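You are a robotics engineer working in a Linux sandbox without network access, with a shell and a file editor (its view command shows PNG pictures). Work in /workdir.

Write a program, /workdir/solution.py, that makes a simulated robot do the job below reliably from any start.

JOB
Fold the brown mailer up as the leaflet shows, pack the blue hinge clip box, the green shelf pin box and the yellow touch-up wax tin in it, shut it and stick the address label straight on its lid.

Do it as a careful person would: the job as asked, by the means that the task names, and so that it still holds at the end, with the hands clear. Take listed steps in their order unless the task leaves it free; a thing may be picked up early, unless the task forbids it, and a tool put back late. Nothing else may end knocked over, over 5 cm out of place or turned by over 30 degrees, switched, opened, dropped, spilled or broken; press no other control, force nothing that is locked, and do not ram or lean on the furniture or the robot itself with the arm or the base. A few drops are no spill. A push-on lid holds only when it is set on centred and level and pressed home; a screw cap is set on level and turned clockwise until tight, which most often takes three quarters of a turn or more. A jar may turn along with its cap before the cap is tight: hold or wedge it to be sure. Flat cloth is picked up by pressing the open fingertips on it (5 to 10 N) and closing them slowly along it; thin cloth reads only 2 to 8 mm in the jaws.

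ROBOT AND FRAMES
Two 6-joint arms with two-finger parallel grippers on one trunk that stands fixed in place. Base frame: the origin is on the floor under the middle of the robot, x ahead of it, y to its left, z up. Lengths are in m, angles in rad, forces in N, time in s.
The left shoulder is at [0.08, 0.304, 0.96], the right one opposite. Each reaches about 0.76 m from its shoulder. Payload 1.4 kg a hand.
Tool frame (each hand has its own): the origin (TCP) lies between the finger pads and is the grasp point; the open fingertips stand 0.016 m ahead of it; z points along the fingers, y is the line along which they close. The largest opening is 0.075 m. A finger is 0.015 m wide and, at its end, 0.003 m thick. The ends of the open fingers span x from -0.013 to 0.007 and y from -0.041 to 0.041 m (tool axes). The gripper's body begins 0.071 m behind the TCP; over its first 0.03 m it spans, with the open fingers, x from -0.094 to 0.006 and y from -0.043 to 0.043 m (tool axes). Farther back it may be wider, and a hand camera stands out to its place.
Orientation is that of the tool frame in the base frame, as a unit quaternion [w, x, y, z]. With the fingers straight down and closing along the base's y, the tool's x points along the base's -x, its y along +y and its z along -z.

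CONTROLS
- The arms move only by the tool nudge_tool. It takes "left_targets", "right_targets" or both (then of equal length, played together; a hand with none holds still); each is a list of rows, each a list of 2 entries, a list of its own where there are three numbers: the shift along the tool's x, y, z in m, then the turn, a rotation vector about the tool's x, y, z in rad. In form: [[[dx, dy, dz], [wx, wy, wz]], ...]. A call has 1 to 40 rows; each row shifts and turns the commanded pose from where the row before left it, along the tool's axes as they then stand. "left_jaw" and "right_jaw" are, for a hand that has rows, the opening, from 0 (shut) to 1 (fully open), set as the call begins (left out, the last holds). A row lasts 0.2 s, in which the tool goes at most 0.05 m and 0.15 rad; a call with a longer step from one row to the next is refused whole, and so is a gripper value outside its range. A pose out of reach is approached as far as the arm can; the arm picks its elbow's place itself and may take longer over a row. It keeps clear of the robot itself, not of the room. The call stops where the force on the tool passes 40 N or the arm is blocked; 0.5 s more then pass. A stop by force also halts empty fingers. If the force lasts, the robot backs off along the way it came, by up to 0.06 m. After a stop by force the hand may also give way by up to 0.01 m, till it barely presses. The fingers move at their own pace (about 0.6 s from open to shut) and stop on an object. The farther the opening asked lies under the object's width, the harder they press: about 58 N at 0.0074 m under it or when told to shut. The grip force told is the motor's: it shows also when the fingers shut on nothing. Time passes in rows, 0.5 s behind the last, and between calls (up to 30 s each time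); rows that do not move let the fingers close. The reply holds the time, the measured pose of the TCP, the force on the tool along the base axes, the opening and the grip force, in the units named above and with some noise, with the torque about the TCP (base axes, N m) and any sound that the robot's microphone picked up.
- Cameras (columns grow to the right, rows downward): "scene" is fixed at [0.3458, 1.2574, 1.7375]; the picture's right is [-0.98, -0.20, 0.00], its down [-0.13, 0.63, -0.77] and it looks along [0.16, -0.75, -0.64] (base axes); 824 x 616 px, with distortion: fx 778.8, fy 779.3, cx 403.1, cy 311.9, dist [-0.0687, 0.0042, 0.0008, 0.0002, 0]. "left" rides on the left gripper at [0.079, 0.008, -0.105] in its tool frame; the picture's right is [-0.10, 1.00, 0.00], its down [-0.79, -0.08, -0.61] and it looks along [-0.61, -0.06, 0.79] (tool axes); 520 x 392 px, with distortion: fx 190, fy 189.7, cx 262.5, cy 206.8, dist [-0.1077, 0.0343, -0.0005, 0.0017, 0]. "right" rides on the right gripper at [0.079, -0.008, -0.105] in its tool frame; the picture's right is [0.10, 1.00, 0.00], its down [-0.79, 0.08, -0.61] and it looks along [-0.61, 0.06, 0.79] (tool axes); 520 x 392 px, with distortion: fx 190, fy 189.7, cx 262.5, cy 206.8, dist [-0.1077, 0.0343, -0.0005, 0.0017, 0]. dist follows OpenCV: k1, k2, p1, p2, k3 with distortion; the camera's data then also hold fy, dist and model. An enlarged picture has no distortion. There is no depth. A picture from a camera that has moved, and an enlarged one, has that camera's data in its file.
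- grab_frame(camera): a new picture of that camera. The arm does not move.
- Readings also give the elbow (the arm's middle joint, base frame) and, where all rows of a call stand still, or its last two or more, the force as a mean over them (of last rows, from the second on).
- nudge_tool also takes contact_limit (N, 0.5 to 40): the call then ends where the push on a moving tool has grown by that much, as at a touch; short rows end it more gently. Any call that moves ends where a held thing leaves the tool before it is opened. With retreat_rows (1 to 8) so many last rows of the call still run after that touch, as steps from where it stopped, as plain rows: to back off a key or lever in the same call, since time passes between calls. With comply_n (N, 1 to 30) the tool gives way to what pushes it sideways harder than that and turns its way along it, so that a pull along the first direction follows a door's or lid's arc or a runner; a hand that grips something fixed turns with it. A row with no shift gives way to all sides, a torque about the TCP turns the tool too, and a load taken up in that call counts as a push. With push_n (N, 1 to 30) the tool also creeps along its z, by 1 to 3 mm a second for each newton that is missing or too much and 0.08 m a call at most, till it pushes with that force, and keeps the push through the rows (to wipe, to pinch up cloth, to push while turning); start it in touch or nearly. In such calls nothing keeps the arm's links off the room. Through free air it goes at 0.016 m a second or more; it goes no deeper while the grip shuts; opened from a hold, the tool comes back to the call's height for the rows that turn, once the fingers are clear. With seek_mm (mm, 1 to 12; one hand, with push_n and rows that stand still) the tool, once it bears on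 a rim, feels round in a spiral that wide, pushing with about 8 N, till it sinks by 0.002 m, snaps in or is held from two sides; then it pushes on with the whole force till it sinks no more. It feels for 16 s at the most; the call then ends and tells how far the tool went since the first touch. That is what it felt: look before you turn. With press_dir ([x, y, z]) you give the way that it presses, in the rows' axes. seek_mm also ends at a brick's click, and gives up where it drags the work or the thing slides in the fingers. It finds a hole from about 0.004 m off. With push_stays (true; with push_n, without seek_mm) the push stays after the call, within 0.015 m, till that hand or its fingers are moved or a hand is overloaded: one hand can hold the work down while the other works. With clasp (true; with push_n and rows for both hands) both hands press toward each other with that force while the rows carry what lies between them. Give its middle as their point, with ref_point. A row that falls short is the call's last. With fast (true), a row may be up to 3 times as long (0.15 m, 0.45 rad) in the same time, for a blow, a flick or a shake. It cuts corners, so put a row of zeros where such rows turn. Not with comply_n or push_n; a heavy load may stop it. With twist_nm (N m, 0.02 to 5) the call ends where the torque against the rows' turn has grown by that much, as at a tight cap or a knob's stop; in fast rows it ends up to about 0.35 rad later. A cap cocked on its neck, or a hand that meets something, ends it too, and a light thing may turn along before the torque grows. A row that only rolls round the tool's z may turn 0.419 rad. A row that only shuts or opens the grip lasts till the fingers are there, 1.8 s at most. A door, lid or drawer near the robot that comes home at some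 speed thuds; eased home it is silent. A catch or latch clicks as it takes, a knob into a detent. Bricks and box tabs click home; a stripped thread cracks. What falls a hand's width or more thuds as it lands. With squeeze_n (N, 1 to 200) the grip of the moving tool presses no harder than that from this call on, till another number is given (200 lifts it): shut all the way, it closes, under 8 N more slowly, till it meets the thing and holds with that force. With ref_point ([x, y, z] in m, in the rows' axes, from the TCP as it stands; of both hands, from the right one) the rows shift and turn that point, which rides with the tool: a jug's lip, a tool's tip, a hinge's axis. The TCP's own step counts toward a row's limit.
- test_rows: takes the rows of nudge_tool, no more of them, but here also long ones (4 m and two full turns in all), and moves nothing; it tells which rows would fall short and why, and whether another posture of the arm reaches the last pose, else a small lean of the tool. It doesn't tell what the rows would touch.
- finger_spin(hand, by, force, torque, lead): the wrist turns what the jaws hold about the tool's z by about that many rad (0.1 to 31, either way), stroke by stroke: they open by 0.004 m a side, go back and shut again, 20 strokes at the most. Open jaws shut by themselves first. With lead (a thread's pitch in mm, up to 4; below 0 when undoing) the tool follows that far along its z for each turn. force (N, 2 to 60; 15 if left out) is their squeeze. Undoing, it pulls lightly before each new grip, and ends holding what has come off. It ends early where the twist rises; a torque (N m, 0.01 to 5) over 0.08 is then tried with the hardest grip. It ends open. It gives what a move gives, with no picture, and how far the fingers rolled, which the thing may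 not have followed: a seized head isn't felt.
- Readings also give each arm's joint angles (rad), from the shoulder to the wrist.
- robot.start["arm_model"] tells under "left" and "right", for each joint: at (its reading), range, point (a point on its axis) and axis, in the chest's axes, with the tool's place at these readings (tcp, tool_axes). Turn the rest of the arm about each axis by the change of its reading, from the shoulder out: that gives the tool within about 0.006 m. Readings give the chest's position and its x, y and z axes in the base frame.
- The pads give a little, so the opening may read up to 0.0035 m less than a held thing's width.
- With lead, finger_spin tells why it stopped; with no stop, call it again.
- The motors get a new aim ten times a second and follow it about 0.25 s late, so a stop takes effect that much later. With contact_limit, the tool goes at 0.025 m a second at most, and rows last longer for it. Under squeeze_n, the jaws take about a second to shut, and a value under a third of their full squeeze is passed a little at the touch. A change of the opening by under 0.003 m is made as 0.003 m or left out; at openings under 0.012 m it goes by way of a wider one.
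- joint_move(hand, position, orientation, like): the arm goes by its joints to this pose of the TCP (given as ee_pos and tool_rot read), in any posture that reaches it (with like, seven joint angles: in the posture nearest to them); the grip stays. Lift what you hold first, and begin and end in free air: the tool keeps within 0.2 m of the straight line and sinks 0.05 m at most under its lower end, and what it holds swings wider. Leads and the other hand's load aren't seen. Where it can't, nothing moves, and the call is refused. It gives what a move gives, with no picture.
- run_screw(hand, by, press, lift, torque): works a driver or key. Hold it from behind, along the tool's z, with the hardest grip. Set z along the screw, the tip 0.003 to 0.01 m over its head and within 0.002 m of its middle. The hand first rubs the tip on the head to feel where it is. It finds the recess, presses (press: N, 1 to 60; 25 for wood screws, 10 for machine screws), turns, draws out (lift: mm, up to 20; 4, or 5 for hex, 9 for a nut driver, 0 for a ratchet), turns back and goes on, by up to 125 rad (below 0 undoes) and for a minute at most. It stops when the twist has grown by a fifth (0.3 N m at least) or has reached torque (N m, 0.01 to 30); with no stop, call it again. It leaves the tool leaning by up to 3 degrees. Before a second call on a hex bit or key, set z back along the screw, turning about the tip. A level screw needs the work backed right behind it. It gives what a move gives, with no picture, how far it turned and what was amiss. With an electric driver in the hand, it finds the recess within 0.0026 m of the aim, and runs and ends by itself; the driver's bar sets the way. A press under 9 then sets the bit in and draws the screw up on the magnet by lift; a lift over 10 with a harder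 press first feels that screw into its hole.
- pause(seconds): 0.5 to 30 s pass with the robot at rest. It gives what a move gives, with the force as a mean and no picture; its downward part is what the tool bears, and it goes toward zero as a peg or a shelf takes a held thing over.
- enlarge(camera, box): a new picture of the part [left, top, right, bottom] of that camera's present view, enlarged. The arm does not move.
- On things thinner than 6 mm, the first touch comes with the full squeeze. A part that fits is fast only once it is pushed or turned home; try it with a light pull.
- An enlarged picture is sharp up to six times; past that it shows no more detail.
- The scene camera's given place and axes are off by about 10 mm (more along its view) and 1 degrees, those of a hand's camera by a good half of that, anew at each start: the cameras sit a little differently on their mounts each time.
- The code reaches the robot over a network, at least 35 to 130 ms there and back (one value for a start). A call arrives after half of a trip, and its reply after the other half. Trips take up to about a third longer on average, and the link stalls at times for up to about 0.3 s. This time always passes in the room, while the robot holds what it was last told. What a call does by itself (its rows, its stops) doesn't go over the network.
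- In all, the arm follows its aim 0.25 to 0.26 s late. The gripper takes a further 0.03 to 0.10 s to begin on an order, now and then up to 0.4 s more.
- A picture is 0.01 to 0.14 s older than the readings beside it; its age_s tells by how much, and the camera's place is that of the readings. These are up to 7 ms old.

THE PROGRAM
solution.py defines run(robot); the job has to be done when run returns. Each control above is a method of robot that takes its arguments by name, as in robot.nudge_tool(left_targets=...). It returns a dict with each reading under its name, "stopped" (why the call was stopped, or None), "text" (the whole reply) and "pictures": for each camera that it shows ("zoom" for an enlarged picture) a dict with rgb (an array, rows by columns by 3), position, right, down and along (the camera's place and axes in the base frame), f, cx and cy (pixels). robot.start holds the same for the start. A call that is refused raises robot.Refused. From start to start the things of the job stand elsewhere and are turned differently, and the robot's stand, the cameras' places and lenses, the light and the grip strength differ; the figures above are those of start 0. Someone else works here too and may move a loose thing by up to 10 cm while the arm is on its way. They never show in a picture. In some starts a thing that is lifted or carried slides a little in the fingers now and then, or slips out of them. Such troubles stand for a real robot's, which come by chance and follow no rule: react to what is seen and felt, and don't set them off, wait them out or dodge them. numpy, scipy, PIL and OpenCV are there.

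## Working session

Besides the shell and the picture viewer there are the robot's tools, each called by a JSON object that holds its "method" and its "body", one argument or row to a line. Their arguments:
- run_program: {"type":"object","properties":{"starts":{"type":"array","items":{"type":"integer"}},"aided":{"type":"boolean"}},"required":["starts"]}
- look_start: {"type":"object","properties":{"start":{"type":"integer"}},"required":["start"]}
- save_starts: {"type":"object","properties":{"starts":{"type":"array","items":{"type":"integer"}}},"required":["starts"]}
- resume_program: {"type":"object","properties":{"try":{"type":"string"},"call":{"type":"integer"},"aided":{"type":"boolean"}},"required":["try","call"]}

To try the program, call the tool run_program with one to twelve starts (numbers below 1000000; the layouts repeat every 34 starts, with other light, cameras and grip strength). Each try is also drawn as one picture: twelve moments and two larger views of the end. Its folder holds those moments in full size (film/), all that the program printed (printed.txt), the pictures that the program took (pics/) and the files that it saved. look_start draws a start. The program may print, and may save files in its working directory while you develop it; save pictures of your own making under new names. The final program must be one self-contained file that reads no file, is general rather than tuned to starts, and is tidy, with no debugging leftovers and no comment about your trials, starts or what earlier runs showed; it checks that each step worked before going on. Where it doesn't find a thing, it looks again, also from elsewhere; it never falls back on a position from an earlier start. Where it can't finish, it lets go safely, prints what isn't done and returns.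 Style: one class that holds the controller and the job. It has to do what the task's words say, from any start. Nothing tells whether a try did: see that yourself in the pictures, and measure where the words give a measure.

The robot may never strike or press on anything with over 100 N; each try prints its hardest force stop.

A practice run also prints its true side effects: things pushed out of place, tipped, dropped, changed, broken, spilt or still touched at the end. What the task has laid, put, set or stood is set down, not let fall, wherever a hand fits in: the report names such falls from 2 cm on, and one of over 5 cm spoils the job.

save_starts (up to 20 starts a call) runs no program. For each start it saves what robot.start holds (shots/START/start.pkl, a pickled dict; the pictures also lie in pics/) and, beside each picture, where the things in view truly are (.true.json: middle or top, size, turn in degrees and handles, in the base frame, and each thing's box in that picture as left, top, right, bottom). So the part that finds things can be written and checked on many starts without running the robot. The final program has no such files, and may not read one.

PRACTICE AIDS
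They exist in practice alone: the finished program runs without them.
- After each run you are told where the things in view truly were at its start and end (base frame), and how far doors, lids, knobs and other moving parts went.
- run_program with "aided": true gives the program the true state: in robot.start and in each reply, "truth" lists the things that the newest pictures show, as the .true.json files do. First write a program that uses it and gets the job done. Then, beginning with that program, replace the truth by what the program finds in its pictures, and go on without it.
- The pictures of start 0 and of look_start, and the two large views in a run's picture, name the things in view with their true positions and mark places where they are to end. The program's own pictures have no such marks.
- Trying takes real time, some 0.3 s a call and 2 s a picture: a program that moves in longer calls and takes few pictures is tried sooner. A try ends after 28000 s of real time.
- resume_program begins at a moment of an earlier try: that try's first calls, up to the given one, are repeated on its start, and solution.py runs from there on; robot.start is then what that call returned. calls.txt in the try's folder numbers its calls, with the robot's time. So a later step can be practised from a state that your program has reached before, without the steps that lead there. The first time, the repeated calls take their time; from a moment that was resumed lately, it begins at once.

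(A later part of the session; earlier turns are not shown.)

```bash
cd /workdir && ls && wc -l src/*.py && cat src/a_base.py src/b_mailer.py
```

```text
__pycache__
clr.py
dry.py
dv.py
dv2.py
dv3.py
e1.py
e2.py
e3.py
geo.py
keep2.pkl
last
lay.py
lay2.py
lib.py
mk
mont.py
old
opt.py
pics
runs
shots
solution.py
src
start0
t1.py
t2.py
t3.py
t4.py
t5.py
t6.py
t7.py
t8.py
v
vis.py
  142 src/a_base.py
  116 src/b_mailer.py
  215 src/c_vision.py
  296 src/d_control.py
  368 src/e_fold.py
  118 src/f_shut.py
   69 src/z_dev.py
 1324 total
"""Folds a roll-end mailer from its flat blank, packs three things in it, shuts it and labels it.

The box frame lies on the bench under the middle of the mailer's base: X to the right seen from the front wall,
Y toward the lid, Z up. Lengths are in m, forces in N, fold angles and headings in degrees.
"""
from types import SimpleNamespace

import cv2
import numpy as np
from scipy.optimize import least_squares
from scipy.spatial.transform import Rotation

HANDS = ('left', 'right')
SIDE = {'left': -1, 'right': 1}
OTHER = {'left': 'right', 'right': 'left'}
BENCH = 0.74
CARD = 0.003
OPENING = 0.075
TIP = np.array([-0.001, 0, 0.016])
PALM_EDGE = np.array([0.006, 0, -0.071])
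JOINTS = [0, 1, 3, 4, 5, 6]
STIFFNESS = np.array([80, 80, 80, 10, 10, 10.0])
FLEX = np.array([3.3, 0.4, 1.8, 6, 5.5, 6]) * 1e-3
FRICTION_LAG = np.array([4, 13, 7, 6, 7, 7]) * 1e-3
STRAIGHTEST = 0.7
UP = np.array([0, 0, 1.0])


# ---------------------------------------------------------------- poses

def unit(v):
    v = np.asarray(v, float)
    return v / np.linalg.norm(v)


def cos_sin(deg):
    return np.cos(np.radians(deg)), np.sin(np.radians(deg))


def rexp(w):
    return cv2.Rodrigues(np.asarray(w, float).reshape(3, 1))[0]


def rlog(R):
    return Rotation.from_matrix(R).as_rotvec()


def turn_z(deg):
    return rexp([0, 0, np.radians(deg)])


def pose(R=np.eye(3), p=(0, 0, 0)):
    M = np.eye(4)
    M[:3, :3], M[:3, 3] = R, p
    return M


def on_bench(x, y, heading):
    return pose(turn_z(heading), [x, y, BENCH])


def heading_of(M):
    return np.degrees(np.arctan2(M[1, 0], M[0, 0]))


def wrap(deg, period=360):
    return (deg + period / 2) % period - period / 2


def inverse(M):
    return pose(M[:3, :3].T, -M[:3, :3].T @ M[:3, 3])


def apply(M, points):
    return np.asarray(points, float) @ M[:3, :3].T + M[:3, 3]


def nearest_rotation(A):
    U, _, V = np.linalg.svd(A)
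    return U @ V


def axes(z, x):
    """The rotation with this z axis whose x axis is nearest to x."""
    z = unit(z)
    x = unit(np.asarray(x, float) - z * np.dot(x, z))
    return np.column_stack([x, np.cross(z, x), z])


def lean(toward, tilt):
    """A direction that points down and leans by tilt toward the given heading."""
    (ca, sa), (ct, st) = cos_sin(toward), cos_sin(tilt)
    return np.array([st * ca, st * sa, -ct])


def tip_at(p, R, point=TIP):
    return pose(R, np.asarray(p, float) - R @ point)


def between(A, B, s):
    R = A[:3, :3] @ rexp(s * rlog(A[:3, :3].T @ B[:3, :3]))
    return tip_at((1 - s) * apply(A, TIP) + s * apply(B, TIP), R)


def gap(A, B):
    """How far the fingertip goes and the tool turns from one pose to the other."""
    return np.linalg.norm(apply(A, TIP) - apply(B, TIP)), np.linalg.norm(rlog(A[:3, :3].T @ B[:3, :3]))


# ---------------------------------------------------------------- arm model

def arm_model(data, chest):
    return SimpleNamespace(
        at=np.array(data['at'])[JOINTS], limits=np.array(data['range'])[JOINTS],
        points=np.array(data['point'])[JOINTS] + chest, axes=np.array([unit(data['axis'][j]) for j in JOINTS]),
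        tool=pose(nearest_rotation(np.array(data['tool_axes']).T), np.array(data['tcp']) + chest))


def forward(model, q):
    """The tool's pose, its Jacobian and the joints' places."""
    G, places, directions = np.eye(4), np.zeros((6, 3)), np.zeros((6, 3))
    for i in range(6):
        places[i], directions[i] = G[:3, :3] @ model.points[i] + G[:3, 3], G[:3, :3] @ model.axes[i]
        R = rexp(model.axes[i] * (q[i] - model.at[i]))
        G = G @ pose(R, model.points[i] - R @ model.points[i])
    M = G @ model.tool
    return M, np.vstack([np.cross(directions, M[:3, 3] - places).T, directions.T]), places


def solve_joints(model, M, q, margin=0.0):
    """Joint angles near q for the pose M, and the error that is left."""
    for _ in range(40):
        F, J, _ = forward(model, q)
        e = np.r_[M[:3, 3] - F[:3, 3], 0.2 * rlog(M[:3, :3] @ F[:3, :3].T)]
        if np.abs(e).max() < 1e-4:
            break
        J[3:] *= 0.2
        d = np.linalg.solve(J.T @ J + 1e-4 * np.eye(6), J.T @ e)
        q = np.clip(q + d * min(1, 0.5 / np.abs(d).max()), model.limits[:, 0] + margin, model.limits[:, 1] - margin)
    return q, np.linalg.norm(e)


# ---------------------------------------------------------------- the mailer

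WALL_Y, EAR_X, OUTER_X, TOP_X, INNER_X, RIM_X = 0.0555, 0.0947, 0.0982, 0.1574, 0.1642, 0.221
LID_Y, WING_X, TUCK_Y = 0.1145, 0.087, 0.222
WALL_SPAN, LID_SPAN = LID_Y - WALL_Y, TUCK_Y - LID_Y


def mirrored(outline):
    return [(-x, y) for x, y in outline][::-1]


def rounded(cx, cy, r, first, last, n):
    return [(cx + r * np.cos(a), cy + r * np.sin(a)) for a in np.radians(np.linspace(first, last, n))]


def cut_panels():
    """Each panel's parent, a point on its crease, the crease's axis and its outline in the flat blank."""
    def both(half):
        return half + mirrored(half)
    table = {
        'base': (None, None, None, both([(OUTER_X, -WALL_Y), (OUTER_X, WALL_Y)])),
        'front wall': ('base', (0, -WALL_Y), (-1, 0),
                       both(rounded(0, -0.114, 0.0105, 70, 0, 3) + [(EAR_X, -0.114), (EAR_X, -WALL_Y)])),
        'back wall': ('base', (0, WALL_Y), (1, 0), both([(EAR_X, WALL_Y), (EAR_X, LID_Y)])),
        'lid': ('back wall', (0, LID_Y), (1, 0), both([(WING_X, LID_Y), (WING_X, TUCK_Y)])),
        'tuck flap': ('lid', (0, TUCK_Y), (1, 0), both([(0.0825, TUCK_Y)] + rounded(0.0585, 0.252, 0.024, 0, 90, 5)))}
    ear = [(EAR_X, 0.0587), (0.147, 0.0587), (0.147, 0.097), (0.124, 0.111), (EAR_X, 0.1125)]
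    wing = [(WING_X, 0.117), (0.1, 0.121), (0.115, 0.133), (0.128, 0.149), (0.137, 0.162), (0.137, 0.198),
            (WING_X, 0.216)]
    for hand, s in SIDE.items():
        for name, parent, x, outline in (
                ('front ear', 'front wall', EAR_X, [(x, -y) for x, y in ear][::-1]),
                ('back ear', 'back wall', EAR_X, ear),
                ('outer wall', 'base', OUTER_X, [(OUTER_X, -0.057), (TOP_X, -0.057), (TOP_X, 0.057), (OUTER_X, 0.057)]),
                ('wall top', f'{hand} outer wall', TOP_X,
                 [(TOP_X, -0.055), (INNER_X, -0.055), (INNER_X, 0.055), (TOP_X, 0.055)]),
                ('inner wall', f'{hand} wall top', INNER_X,
                 [(INNER_X, -0.0535), (RIM_X, -0.05), (RIM_X, 0.05), (INNER_X, 0.0535)]),
                ('wing', 'lid', WING_X, wing)):
            table[f'{hand} {name}'] = (parent, (s * x, 0), (0, -s), outline if s > 0 else mirrored(outline))
    return {name: SimpleNamespace(parent=row[0], point=row[1], axis=row[2], outline=row[3])
            for name, row in table.items()}


PANELS = cut_panels()
NAMES = list(PANELS)
CUT, CREASE, SLOT, SLIT, FOLD, FLUTES = range(6)


def carried_by(name):
    return [] if name == 'base' else carried_by(PANELS[name].parent) + [name]


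def panel_frames(angles):
    """Where each panel's part of the flat blank lies in the box frame at these fold angles."""
    frames = {'base': np.eye(4)}
    for name in NAMES[1:]:
        panel = PANELS[name]
        R, p = rexp(np.radians(angles.get(name, 0)) * np.array([*panel.axis, 0])), np.array([*panel.point, CARD / 2])
        frames[name] = frames[panel.parent] @ pose(R, p - R @ p)
    return frames


def rim_pieces(step=0.012):
    """The panels' rims in short pieces: each one's panel, ends, kind and the panel beyond it."""
    rows = []

    def add(panel, a, b, kind, beyond=-1):
        n = max(1, round(np.linalg.norm(np.subtract(b, a)) / step))
        points = np.linspace(a, b, n + 1)
        rows.extend((panel, *points[i], *points[i + 1], kind, beyond) for i in range(n))

    def on_crease(panel, ends):
        return all(abs((x - panel.point[0]) * panel.axis[1] - (y - panel.point[1]) * panel.axis[0]) < 1e-5
                   for x, y in ends)

    for k, (name, panel) in enumerate(PANELS.items()):
        for ends in zip(panel.outline, panel.outline[1:] + panel.outline[:1]):
            children = [j for j, p in enumerate(PANELS.values()) if p.parent == name and on_crease(p, ends)]
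            if panel.parent and on_crease(panel, ends):
                add(k, *ends, CREASE, NAMES.index(panel.parent))
            elif children:
                add(k, *ends, CREASE, children[0])
            elif np.linalg.norm(np.subtract(*ends)) > 0.004:
                add(k, *ends, SLIT if all(abs(x) < 0.158 and 0.056 < abs(y) < 0.059 for x, y in ends) else CUT)
    for sx in (1, -1):
        for sy in (1, -1):
            slot = [(sx * x, sy * y) for x, y in ((0.089, 0.0175), (0.089, 0.041), (0.094, 0.041), (0.094, 0.0175))]
            slot = slot[::sx * sy]
            for ends in zip(slot, slot[1:] + slot[:1]):
                add(0, *ends, SLOT)
    rows = np.array(rows)
    a, b = rows[:, 1:3], rows[:, 3:5]
    along = (b - a) / np.linalg.norm(b - a, axis=1)[:, None]
    return SimpleNamespace(panel=rows[:, 0].astype(int), a=a, b=b, outward=np.c_[along[:, 1], -along[:, 0]],
                           kind=rows[:, 5].astype(int), beyond=rows[:, 6].astype(int))


RIMS = rim_pieces()
HULLS = [cv2.convexHull(np.float32(p.outline))[:, 0].astype(float) for p in PANELS.values()]
CARRIES = {hinge: np.array([hinge in carried_by(n) for n in NAMES]) for hinge in NAMES[1:]}


def behind_card(points, eye, frames):
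    """Which points lie behind a panel, seen from the eye."""
    hidden = np.zeros(len(points), bool)
    for frame, hull in zip(frames, HULLS):
        p, e = (apply(inverse(frame), x) - UP * CARD / 2 for x in (points, eye))
        k = np.nonzero((p[:, 2] * e[2] < 0) & (np.abs(p[:, 2]) > 0.002))[0]
        x = p[k, :2] + (e[:2] - p[k, :2]) * (p[k, 2] / (p[k, 2] - e[2]))[:, None]
        d = np.roll(hull, -1, 0) - hull
        d /= np.linalg.norm(d, axis=1)[:, None]
        hidden[k] |= (d[:, 0] * (x[:, None, 1] - hull[:, 1]) - d[:, 1] * (x[:, None, 0] - hull[:, 0]) > -0.001).all(1)
    return hidden
```

```bash
cd /workdir && cat src/d_control.py
```

```text
# Where the right hand holds the base down while a wall is folded: out, y and the fingers' attitude.
WALL_HOLDS = {'back wall': (-0.01, -0.03, (80, 46, 80)), 'front wall': (0.035, 0.026, (30, 23, 88))}
# The wall's angle, the ear's angle and the fingers' slant while a wall is turned up; last, where it is let go.
WALL_STAGES = {'back wall': ((0, 42, 0), (45, 36, 10), (72, 18, 30), (92, 0, 35), (98, -13, 39), (66, 2, 37)),
               'front wall': ((0, 42, -10), (35, 38, 20), (60, 24, 42), (88, 2, 52), (100, -11, 50), (68, 0, 55))}

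# The pushing finger's attitude (toward, tilt, roll) by the angle of the flap that it pushes.
FRONT_PUSH = ((20, 65, 25, 90), (60, 60, 32, 90), (90, 58, 42, 85), (105, 55, 45, 55), (120, 52, 45, 15),
              (135, 50, 45, -10), (150, 45, 44, -20))


def scheduled(table, at):
    first, *others = np.transpose(table)
    return [np.interp(at, first, column) for column in others]


class Unfinished(Exception):
    """A step could not be done."""


class MailerJob:
    """The two arms' controller and the job that it does."""

    def __init__(self, robot):
        self.robot, self.reading = robot, robot.start
        self.arms = {}
        for hand in HANDS:
            model = arm_model(robot.start['arm_model'][hand], np.array(robot.start['chest position']))
            self.arms[hand] = SimpleNamespace(model=model, offset=np.zeros(6), mount=np.eye(4), jaw=1.0)
            self.adopt(hand)
        self.scene_error = np.eye(4)
        self.box, self.angles = None, dict.fromkeys(NAMES[1:], 0.0)
        self.sightings, self.survey, self.clicks = [], [], 0

    # ------------------------------------------------------------ moving

    def call(self, control, **arguments):
        reply = getattr(self.robot, control)(**arguments)
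        if 'left_ee_pos' in reply:
            self.reading = reply
        self.clicks += sum(line.count('click') for line in reply['text'].splitlines() if line.startswith('heard'))
        return reply

    def read_joints(self, hand):
        return np.array(self.reading[f'{hand}_joint angles'])[JOINTS]

    def read_pose(self, hand):
        w, x, y, z = self.reading[f'{hand}_tool_rot']
        return pose(Rotation.from_quat([x, y, z, w]).as_matrix(), self.reading[f'{hand}_ee_pos'])

    def correction(self, hand, q, offset):
        """What turns a pose reckoned from the motors into the true one."""
        model = self.arms[hand].model
        return forward(model, q + offset)[0] @ inverse(forward(model, q)[0])

    def torques(self, hand):
        """The joints' outside load, from how far they stand off their command."""
        arm, q = self.arms[hand], self.read_joints(hand)
        return STIFFNESS * (solve_joints(arm.model, arm.sent, q)[0] - q - arm.lag)

    def true_pose(self, hand):
        offset = self.arms[hand].offset - FLEX * self.torques(hand)
        return self.correction(hand, self.read_joints(hand), offset) @ self.read_pose(hand)

    def felt(self, hand):
        """The force with which the fingertip pushes."""
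        M, J, _ = forward(self.arms[hand].model, self.read_joints(hand))
        J = J[:3] + np.cross(J[3:].T, M[:3, :3] @ TIP).T
        trust = 1 / (STIFFNESS * FRICTION_LAG)
        return np.linalg.lstsq(J.T * trust[:, None], trust * self.torques(hand), rcond=None)[0]

    def adopt(self, hand):
        """Takes the hand's present pose as its aim, as the robot does after a stop."""
        arm = self.arms[hand]
        arm.sent, arm.lag, arm.force, arm.adrift = self.read_pose(hand), np.zeros(6), np.zeros(6), True
        arm.aim, arm.q = self.true_pose(hand), self.read_joints(hand) + arm.offset

    def command_for(self, hand, aim, force):
        """The pose to ask for so that the soft, sticky joints bring the fingertip to the aim and push with the force.

        The force has six entries: its last three are a torque about the fingertip.
        """
        arm = self.arms[hand]
        q, _ = solve_joints(arm.model, aim, arm.q)
        arm.lag = np.clip(arm.lag + 4 * (q - arm.q), -FRICTION_LAG, FRICTION_LAG)
        arm.q, arm.aim, arm.force = q, aim, force
        torque = forward(arm.model, q)[1].T @ np.r_[force[:3], force[3:] + np.cross(aim[:3, :3] @ TIP, force[:3])]
        asked = q - arm.offset + torque * (1 / STIFFNESS + FLEX) + arm.lag
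        return forward(arm.model, np.clip(asked, arm.model.limits[:, 0] + 0.01, arm.model.limits[:, 1] - 0.01))[0]

    def go(self, paths, speed=0.22, jaws=None, still=0, **options):
        """Plays a path of poses, or of poses with forces, for each hand named. Tells whether it ran to its end."""
        jaws, steps = jaws or {}, {}
        for hand in {**paths, **jaws}:
            arm, path = self.arms[hand], paths.get(hand, [])
            path = [(w, []) if isinstance(w, np.ndarray) else w for w in [(arm.aim, arm.force), *path]]
            steps[hand] = [(M, np.pad(force, (0, 6 - len(force)))) for M, force in path]
        legs = max(2, *map(len, steps.values()))
        steps = {hand: s + s[-1:] * (legs - len(s)) for hand, s in steps.items()}
        commands = {hand: [self.arms[hand].sent] for hand in steps}
        for i in range(legs - 1):
            need = max(max(far / speed, turn / 0.68, np.linalg.norm(s[i + 1][1] - s[i][1]) / 20)
                       for s in steps.values() for far, turn in [gap(s[i][0], s[i + 1][0])])
            count = max(1, int(np.ceil(need / 0.2 - 1e-6)))
            for u in np.arange(1, count + 1) / count:
                wanted = {hand: self.command_for(hand, between(s[i][0], s[i + 1][0], u),
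                                                 (1 - u) * s[i][1] + u * s[i + 1][1]) for hand, s in steps.items()}
                parts = max(int(max((far + 0.016 * turn) / 0.049, turn / 0.148)) + 1
                            for hand in steps for far, turn in [gap(commands[hand][-1], wanted[hand])])
                for hand, c in commands.items():
                    c += [between(c[-1], wanted[hand], (k + 1) / parts) for k in range(parts)]
        return self.send({hand: c + c[-1:] * still for hand, c in commands.items()}, jaws, options)

    def send(self, commands, jaws, options):
        for first in range(0, len(next(iter(commands.values()))) - 1, 40):
            arguments = dict(options)
            for hand, c in commands.items():
                c = c[first:first + 41]
                shifts = [inverse(a) @ b for a, b in zip(c, c[1:])]
                arguments[f'{hand}_targets'] = [[d[:3, 3].tolist(), rlog(d[:3, :3]).tolist()] for d in shifts]
                self.arms[hand].sent = c[-1]
                if hand in jaws and first == 0:
                    arguments[f'{hand}_jaw'] = self.arms[hand].jaw = float(np.clip(jaws[hand], 0, 1))
            reply = self.call('nudge_tool', **arguments)
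            short = [hand for hand in HANDS if reply['stopped'] or f'{hand} hand out of reach' in reply['text']]
            if short:
                holding = {hand: [(arm.aim, arm.force)] for hand, arm in self.arms.items()
                           if hand in short and hand not in commands and arm.force.any()}
                for hand in HANDS:
                    if hand in short:
                        self.adopt(hand)
                    elif hand in commands and first + 41 < len(commands[hand]):
                        sent = self.arms[hand].sent
                        self.adopt(hand)
                        self.arms[hand].sent = sent
                if holding:
                    self.go(holding)
                return False
        return True

    def anchor(self, hand):
        """In free air: gives the robot an absolute aim again after a stop has left it in doubt."""
        arm = self.arms[hand]
        if arm.adrift:
            x, y, z, w = Rotation.from_matrix(arm.sent[:3, :3]).as_quat().tolist()
            self.call('joint_move', hand=hand, position=arm.sent[:3, 3].tolist(), orientation=[w, x, y, z])
            arm.adrift = False

    def wait(self, seconds):
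        self.call('pause', seconds=float(seconds))

    def within_reach(self, hand, aim):
        """The aim, leant away from the shoulder about its fingertip as far as the arm's length asks for."""
        model, tip = self.arms[hand].model, apply(aim, TIP)
        across = np.cross(unit((tip - model.points[0]) * [1, 1, 0]), UP)
        q = model.at
        for _ in range(12):
            q, error = solve_joints(model, aim, np.where(np.arange(6) == 2, np.maximum(q, 0.7), q), 0.05)
            lack = 0.52 * (np.cos(q[2] / 2) - np.cos(STRAIGHTEST / 2)) + error
            if lack < 0.001:
                break
            aim = tip_at(tip, rexp(across * min(lack / 0.25, 0.15)) @ aim[:3, :3])
        return aim

    def settle(self, hands, most=10, rounds=3, close=0.002, along=(1, 1, 1)):
        """Takes up the load that keeps the fingertips off their aims. Tells how far off they still are."""
        counted = self.box[:3, :3] * along @ self.box[:3, :3].T
        for left in range(rounds, -1, -1):
            off = {hand: counted @ (apply(self.arms[hand].aim, TIP) - apply(self.true_pose(hand), TIP)) for hand in hands}
            worst = max(map(np.linalg.norm, off.values()))
            if worst < close or not left:
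                return worst
            paths = {}
            for hand in hands:
                arm = self.arms[hand]
                M, J, _ = forward(arm.model, arm.q)
                J = J[:3] + np.cross(J[3:].T, M[:3, :3] @ TIP).T
                more = np.pad(counted @ np.linalg.solve(J * (1 / STIFFNESS + FLEX) @ J.T, off[hand]), (0, 3))
                paths[hand] = [(arm.aim, np.clip(arm.force + more, np.minimum(arm.force, -most), np.maximum(arm.force, most)))]
            self.go(paths, still=1)

    # ------------------------------------------------------------ seeing

    def view_of(self, camera, picture):
        view = make_view(picture)
        view.camera = camera
        if camera in HANDS:
            view.q, view.sag = self.read_joints(camera), FLEX * self.torques(camera) * self.arms[camera].force.any()
        return self.corrected(view)

    def corrected(self, view):
        if view.camera in HANDS:
            arm = self.arms[view.camera]
            view.pose = view.prior = self.correction(view.camera, view.q, arm.offset - view.sag) @ view.told @ arm.mount
        else:
            view.pose = view.prior = self.scene_error @ view.told
        return view

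    def look(self, camera):
        return self.view_of(camera, self.call('grab_frame', camera=camera)['pictures'][camera])

    def track(self, spans=None, cameras=HANDS):
        """Brings the box's pose and the angles of the creases named up to date from new pictures."""
        fit = measure_mailer([self.look(c) for c in cameras], self.box, self.angles, spans or {})
        if fit.score > 0.42:
            self.box, self.angles = fit.box, fit.angles
        return fit

    def recognise(self, guesses, free, cameras):
        """Takes up the one of the guessed sets of fold angles that fits new pictures best, refined."""
        views = [self.look(c) for c in cameras]
        fit = max((fit_mailer(views, self.box, {**self.angles, **guess}, free, (0.008, 0.06)) for guess in guesses),
                  key=evidence)
        self.box, self.angles = fit.box, fit.angles
        return fit

    def note_sighting(self, view, slack):
        """Measures where a hand's camera stands to the flat blank."""
        fit = fit_mailer([view], self.box, {}, box_slack=(1e-5, 1e-5), camera_slack=slack)
        if fit.score < 0.5:
            fit = locate_blank(view)
            view.prior = self.box @ inverse(fit.box) @ fit.poses[0]
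            if gap(view.prior, view.told)[1] > 0.3:
                return
        else:
            view.prior = fit.poses[0]
        fit = fit_mailer([view], self.box, {}, box_slack=(1e-5, 1e-5), camera_slack=(0.05, 0.2), widths=(3, 2, 1.5, 1.5))
        if fit.score > 0.48 and fit.count > 60:
            lever = apply(view.pose, [0, 0, 0.15]) - view.pose[:3, 3]
            swing = np.block([[np.eye(3), np.cross(np.eye(3), lever).T * -1], [np.zeros((3, 3)), np.eye(3)]])
            doubt = fit.covariance[3:, 3:] + swing @ np.diag(np.repeat([0.0007, 0.002], 3) ** 2) @ swing.T
            self.sightings.append(SimpleNamespace(hand=view.camera, q=view.q, told=view.told, box=self.box, pose=view.pose,
                                                  weight=np.linalg.inv(np.linalg.cholesky(doubt))))

    def solve_calibration(self):
        """Finds the joints' offsets, the cameras' mounting errors and the blank's pose that explain the sightings."""
        spread = np.r_[np.tile([0.01, 0.015, 0.02, 0.04, 0.04, 0.04, 0.006, 0.006, 0.008, 0.012, 0.012, 0.012], 2),
                       0.1, 0.1, 0.5]

        def unpack(x):
            hands = {hand: (p[:6], pose(rexp(p[9:]), p[6:9])) for hand, p in zip(HANDS, x[:24].reshape(2, 12))}
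            return hands, pose(rexp(UP * x[26]) @ self.box[:3, :3], self.box[:3, 3] + [*x[24:26], 0])

        def misfits(x):
            hands, box = unpack(x)
            out = []
            for s in self.sightings:
                offset, mount = hands[s.hand]
                camera = s.box @ inverse(box) @ self.correction(s.hand, s.q, offset) @ s.told @ mount
                out.append(s.weight @ np.r_[camera[:3, 3] - s.pose[:3, 3], rlog(camera[:3, :3] @ s.pose[:3, :3].T)])
            return np.array(out)

        x = np.zeros(27)
        while self.sightings:
            x = least_squares(lambda x: np.r_[misfits(x).ravel(), x / spread], x, x_scale=spread, loss='soft_l1',
                              f_scale=2, max_nfev=15, ftol=1e-4).x
            errors = np.linalg.norm(misfits(x), axis=1)
            if errors.max() < 7:
                break
            del self.sightings[errors.argmax()]
        hands, self.box = unpack(x)
        for hand, arm in self.arms.items():
            arm.q = arm.q - arm.offset + hands[hand][0]
            arm.offset, arm.mount = hands[hand]
            arm.aim = forward(arm.model, arm.q)[0]
        self.misfit = errors

    def find_blank(self, views):
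        fits = [locate_blank(view) for view in views]
        support = [sum((g.score - 0.3) * g.count for g in fits if np.less(gap(f.box, g.box), (0.07, 0.2)).all())
                   + 0.1 * f.score * f.count for f in fits]
        best = fits[int(np.argmax(support))]
        return best.box if best.score > 0.48 and best.count > 100 else None

    def survey_pose(self, hand, middle, toward, tilt, roll, x, out, height):
        s = -SIDE[hand]
        R = axes(lean(-s * toward, tilt), turn_z(s * roll) @ [-1, 0, 0])
        return tip_at([x, middle + s * out, BENCH + height], R)

    def calibrate(self):
        self.box = self.find_blank([self.view_of(c, p) for c, p in self.robot.start['pictures'].items()])
        x, middle = 0.41, np.clip(self.box[1, 3], -0.05, 0.1)
        for hand in HANDS:
            self.anchor(hand)
        stations = ((0, 10, 0, 0.03, 0.22, 0.22), (0, 0, -70, -0.03, 0.18, 0.15), (90, 35, -60, 0, 0.1, 0.12),
                    (90, 42, 0, 0.02, 0.08, 0.12), (0, 5, 25, 0.0, 0.12, 0.13), (20, 35, 0, 0.1, 0.11, 0.2),
                    (0, 10, -25, 0.03, 0.3, 0.2))
        for i, (toward, tilt, roll, dx, out, height) in enumerate(stations):
            self.go({hand: [self.survey_pose(hand, middle, toward, tilt, roll, x + dx, out, height)] for hand in HANDS},
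                    still=2)
            for hand in HANDS:
                view = self.look(hand)
                self.survey.append(view)
                self.note_sighting(view, (0.015, 0.06) if i < 2 else (0.008, 0.03))
            self.solve_calibration()
```

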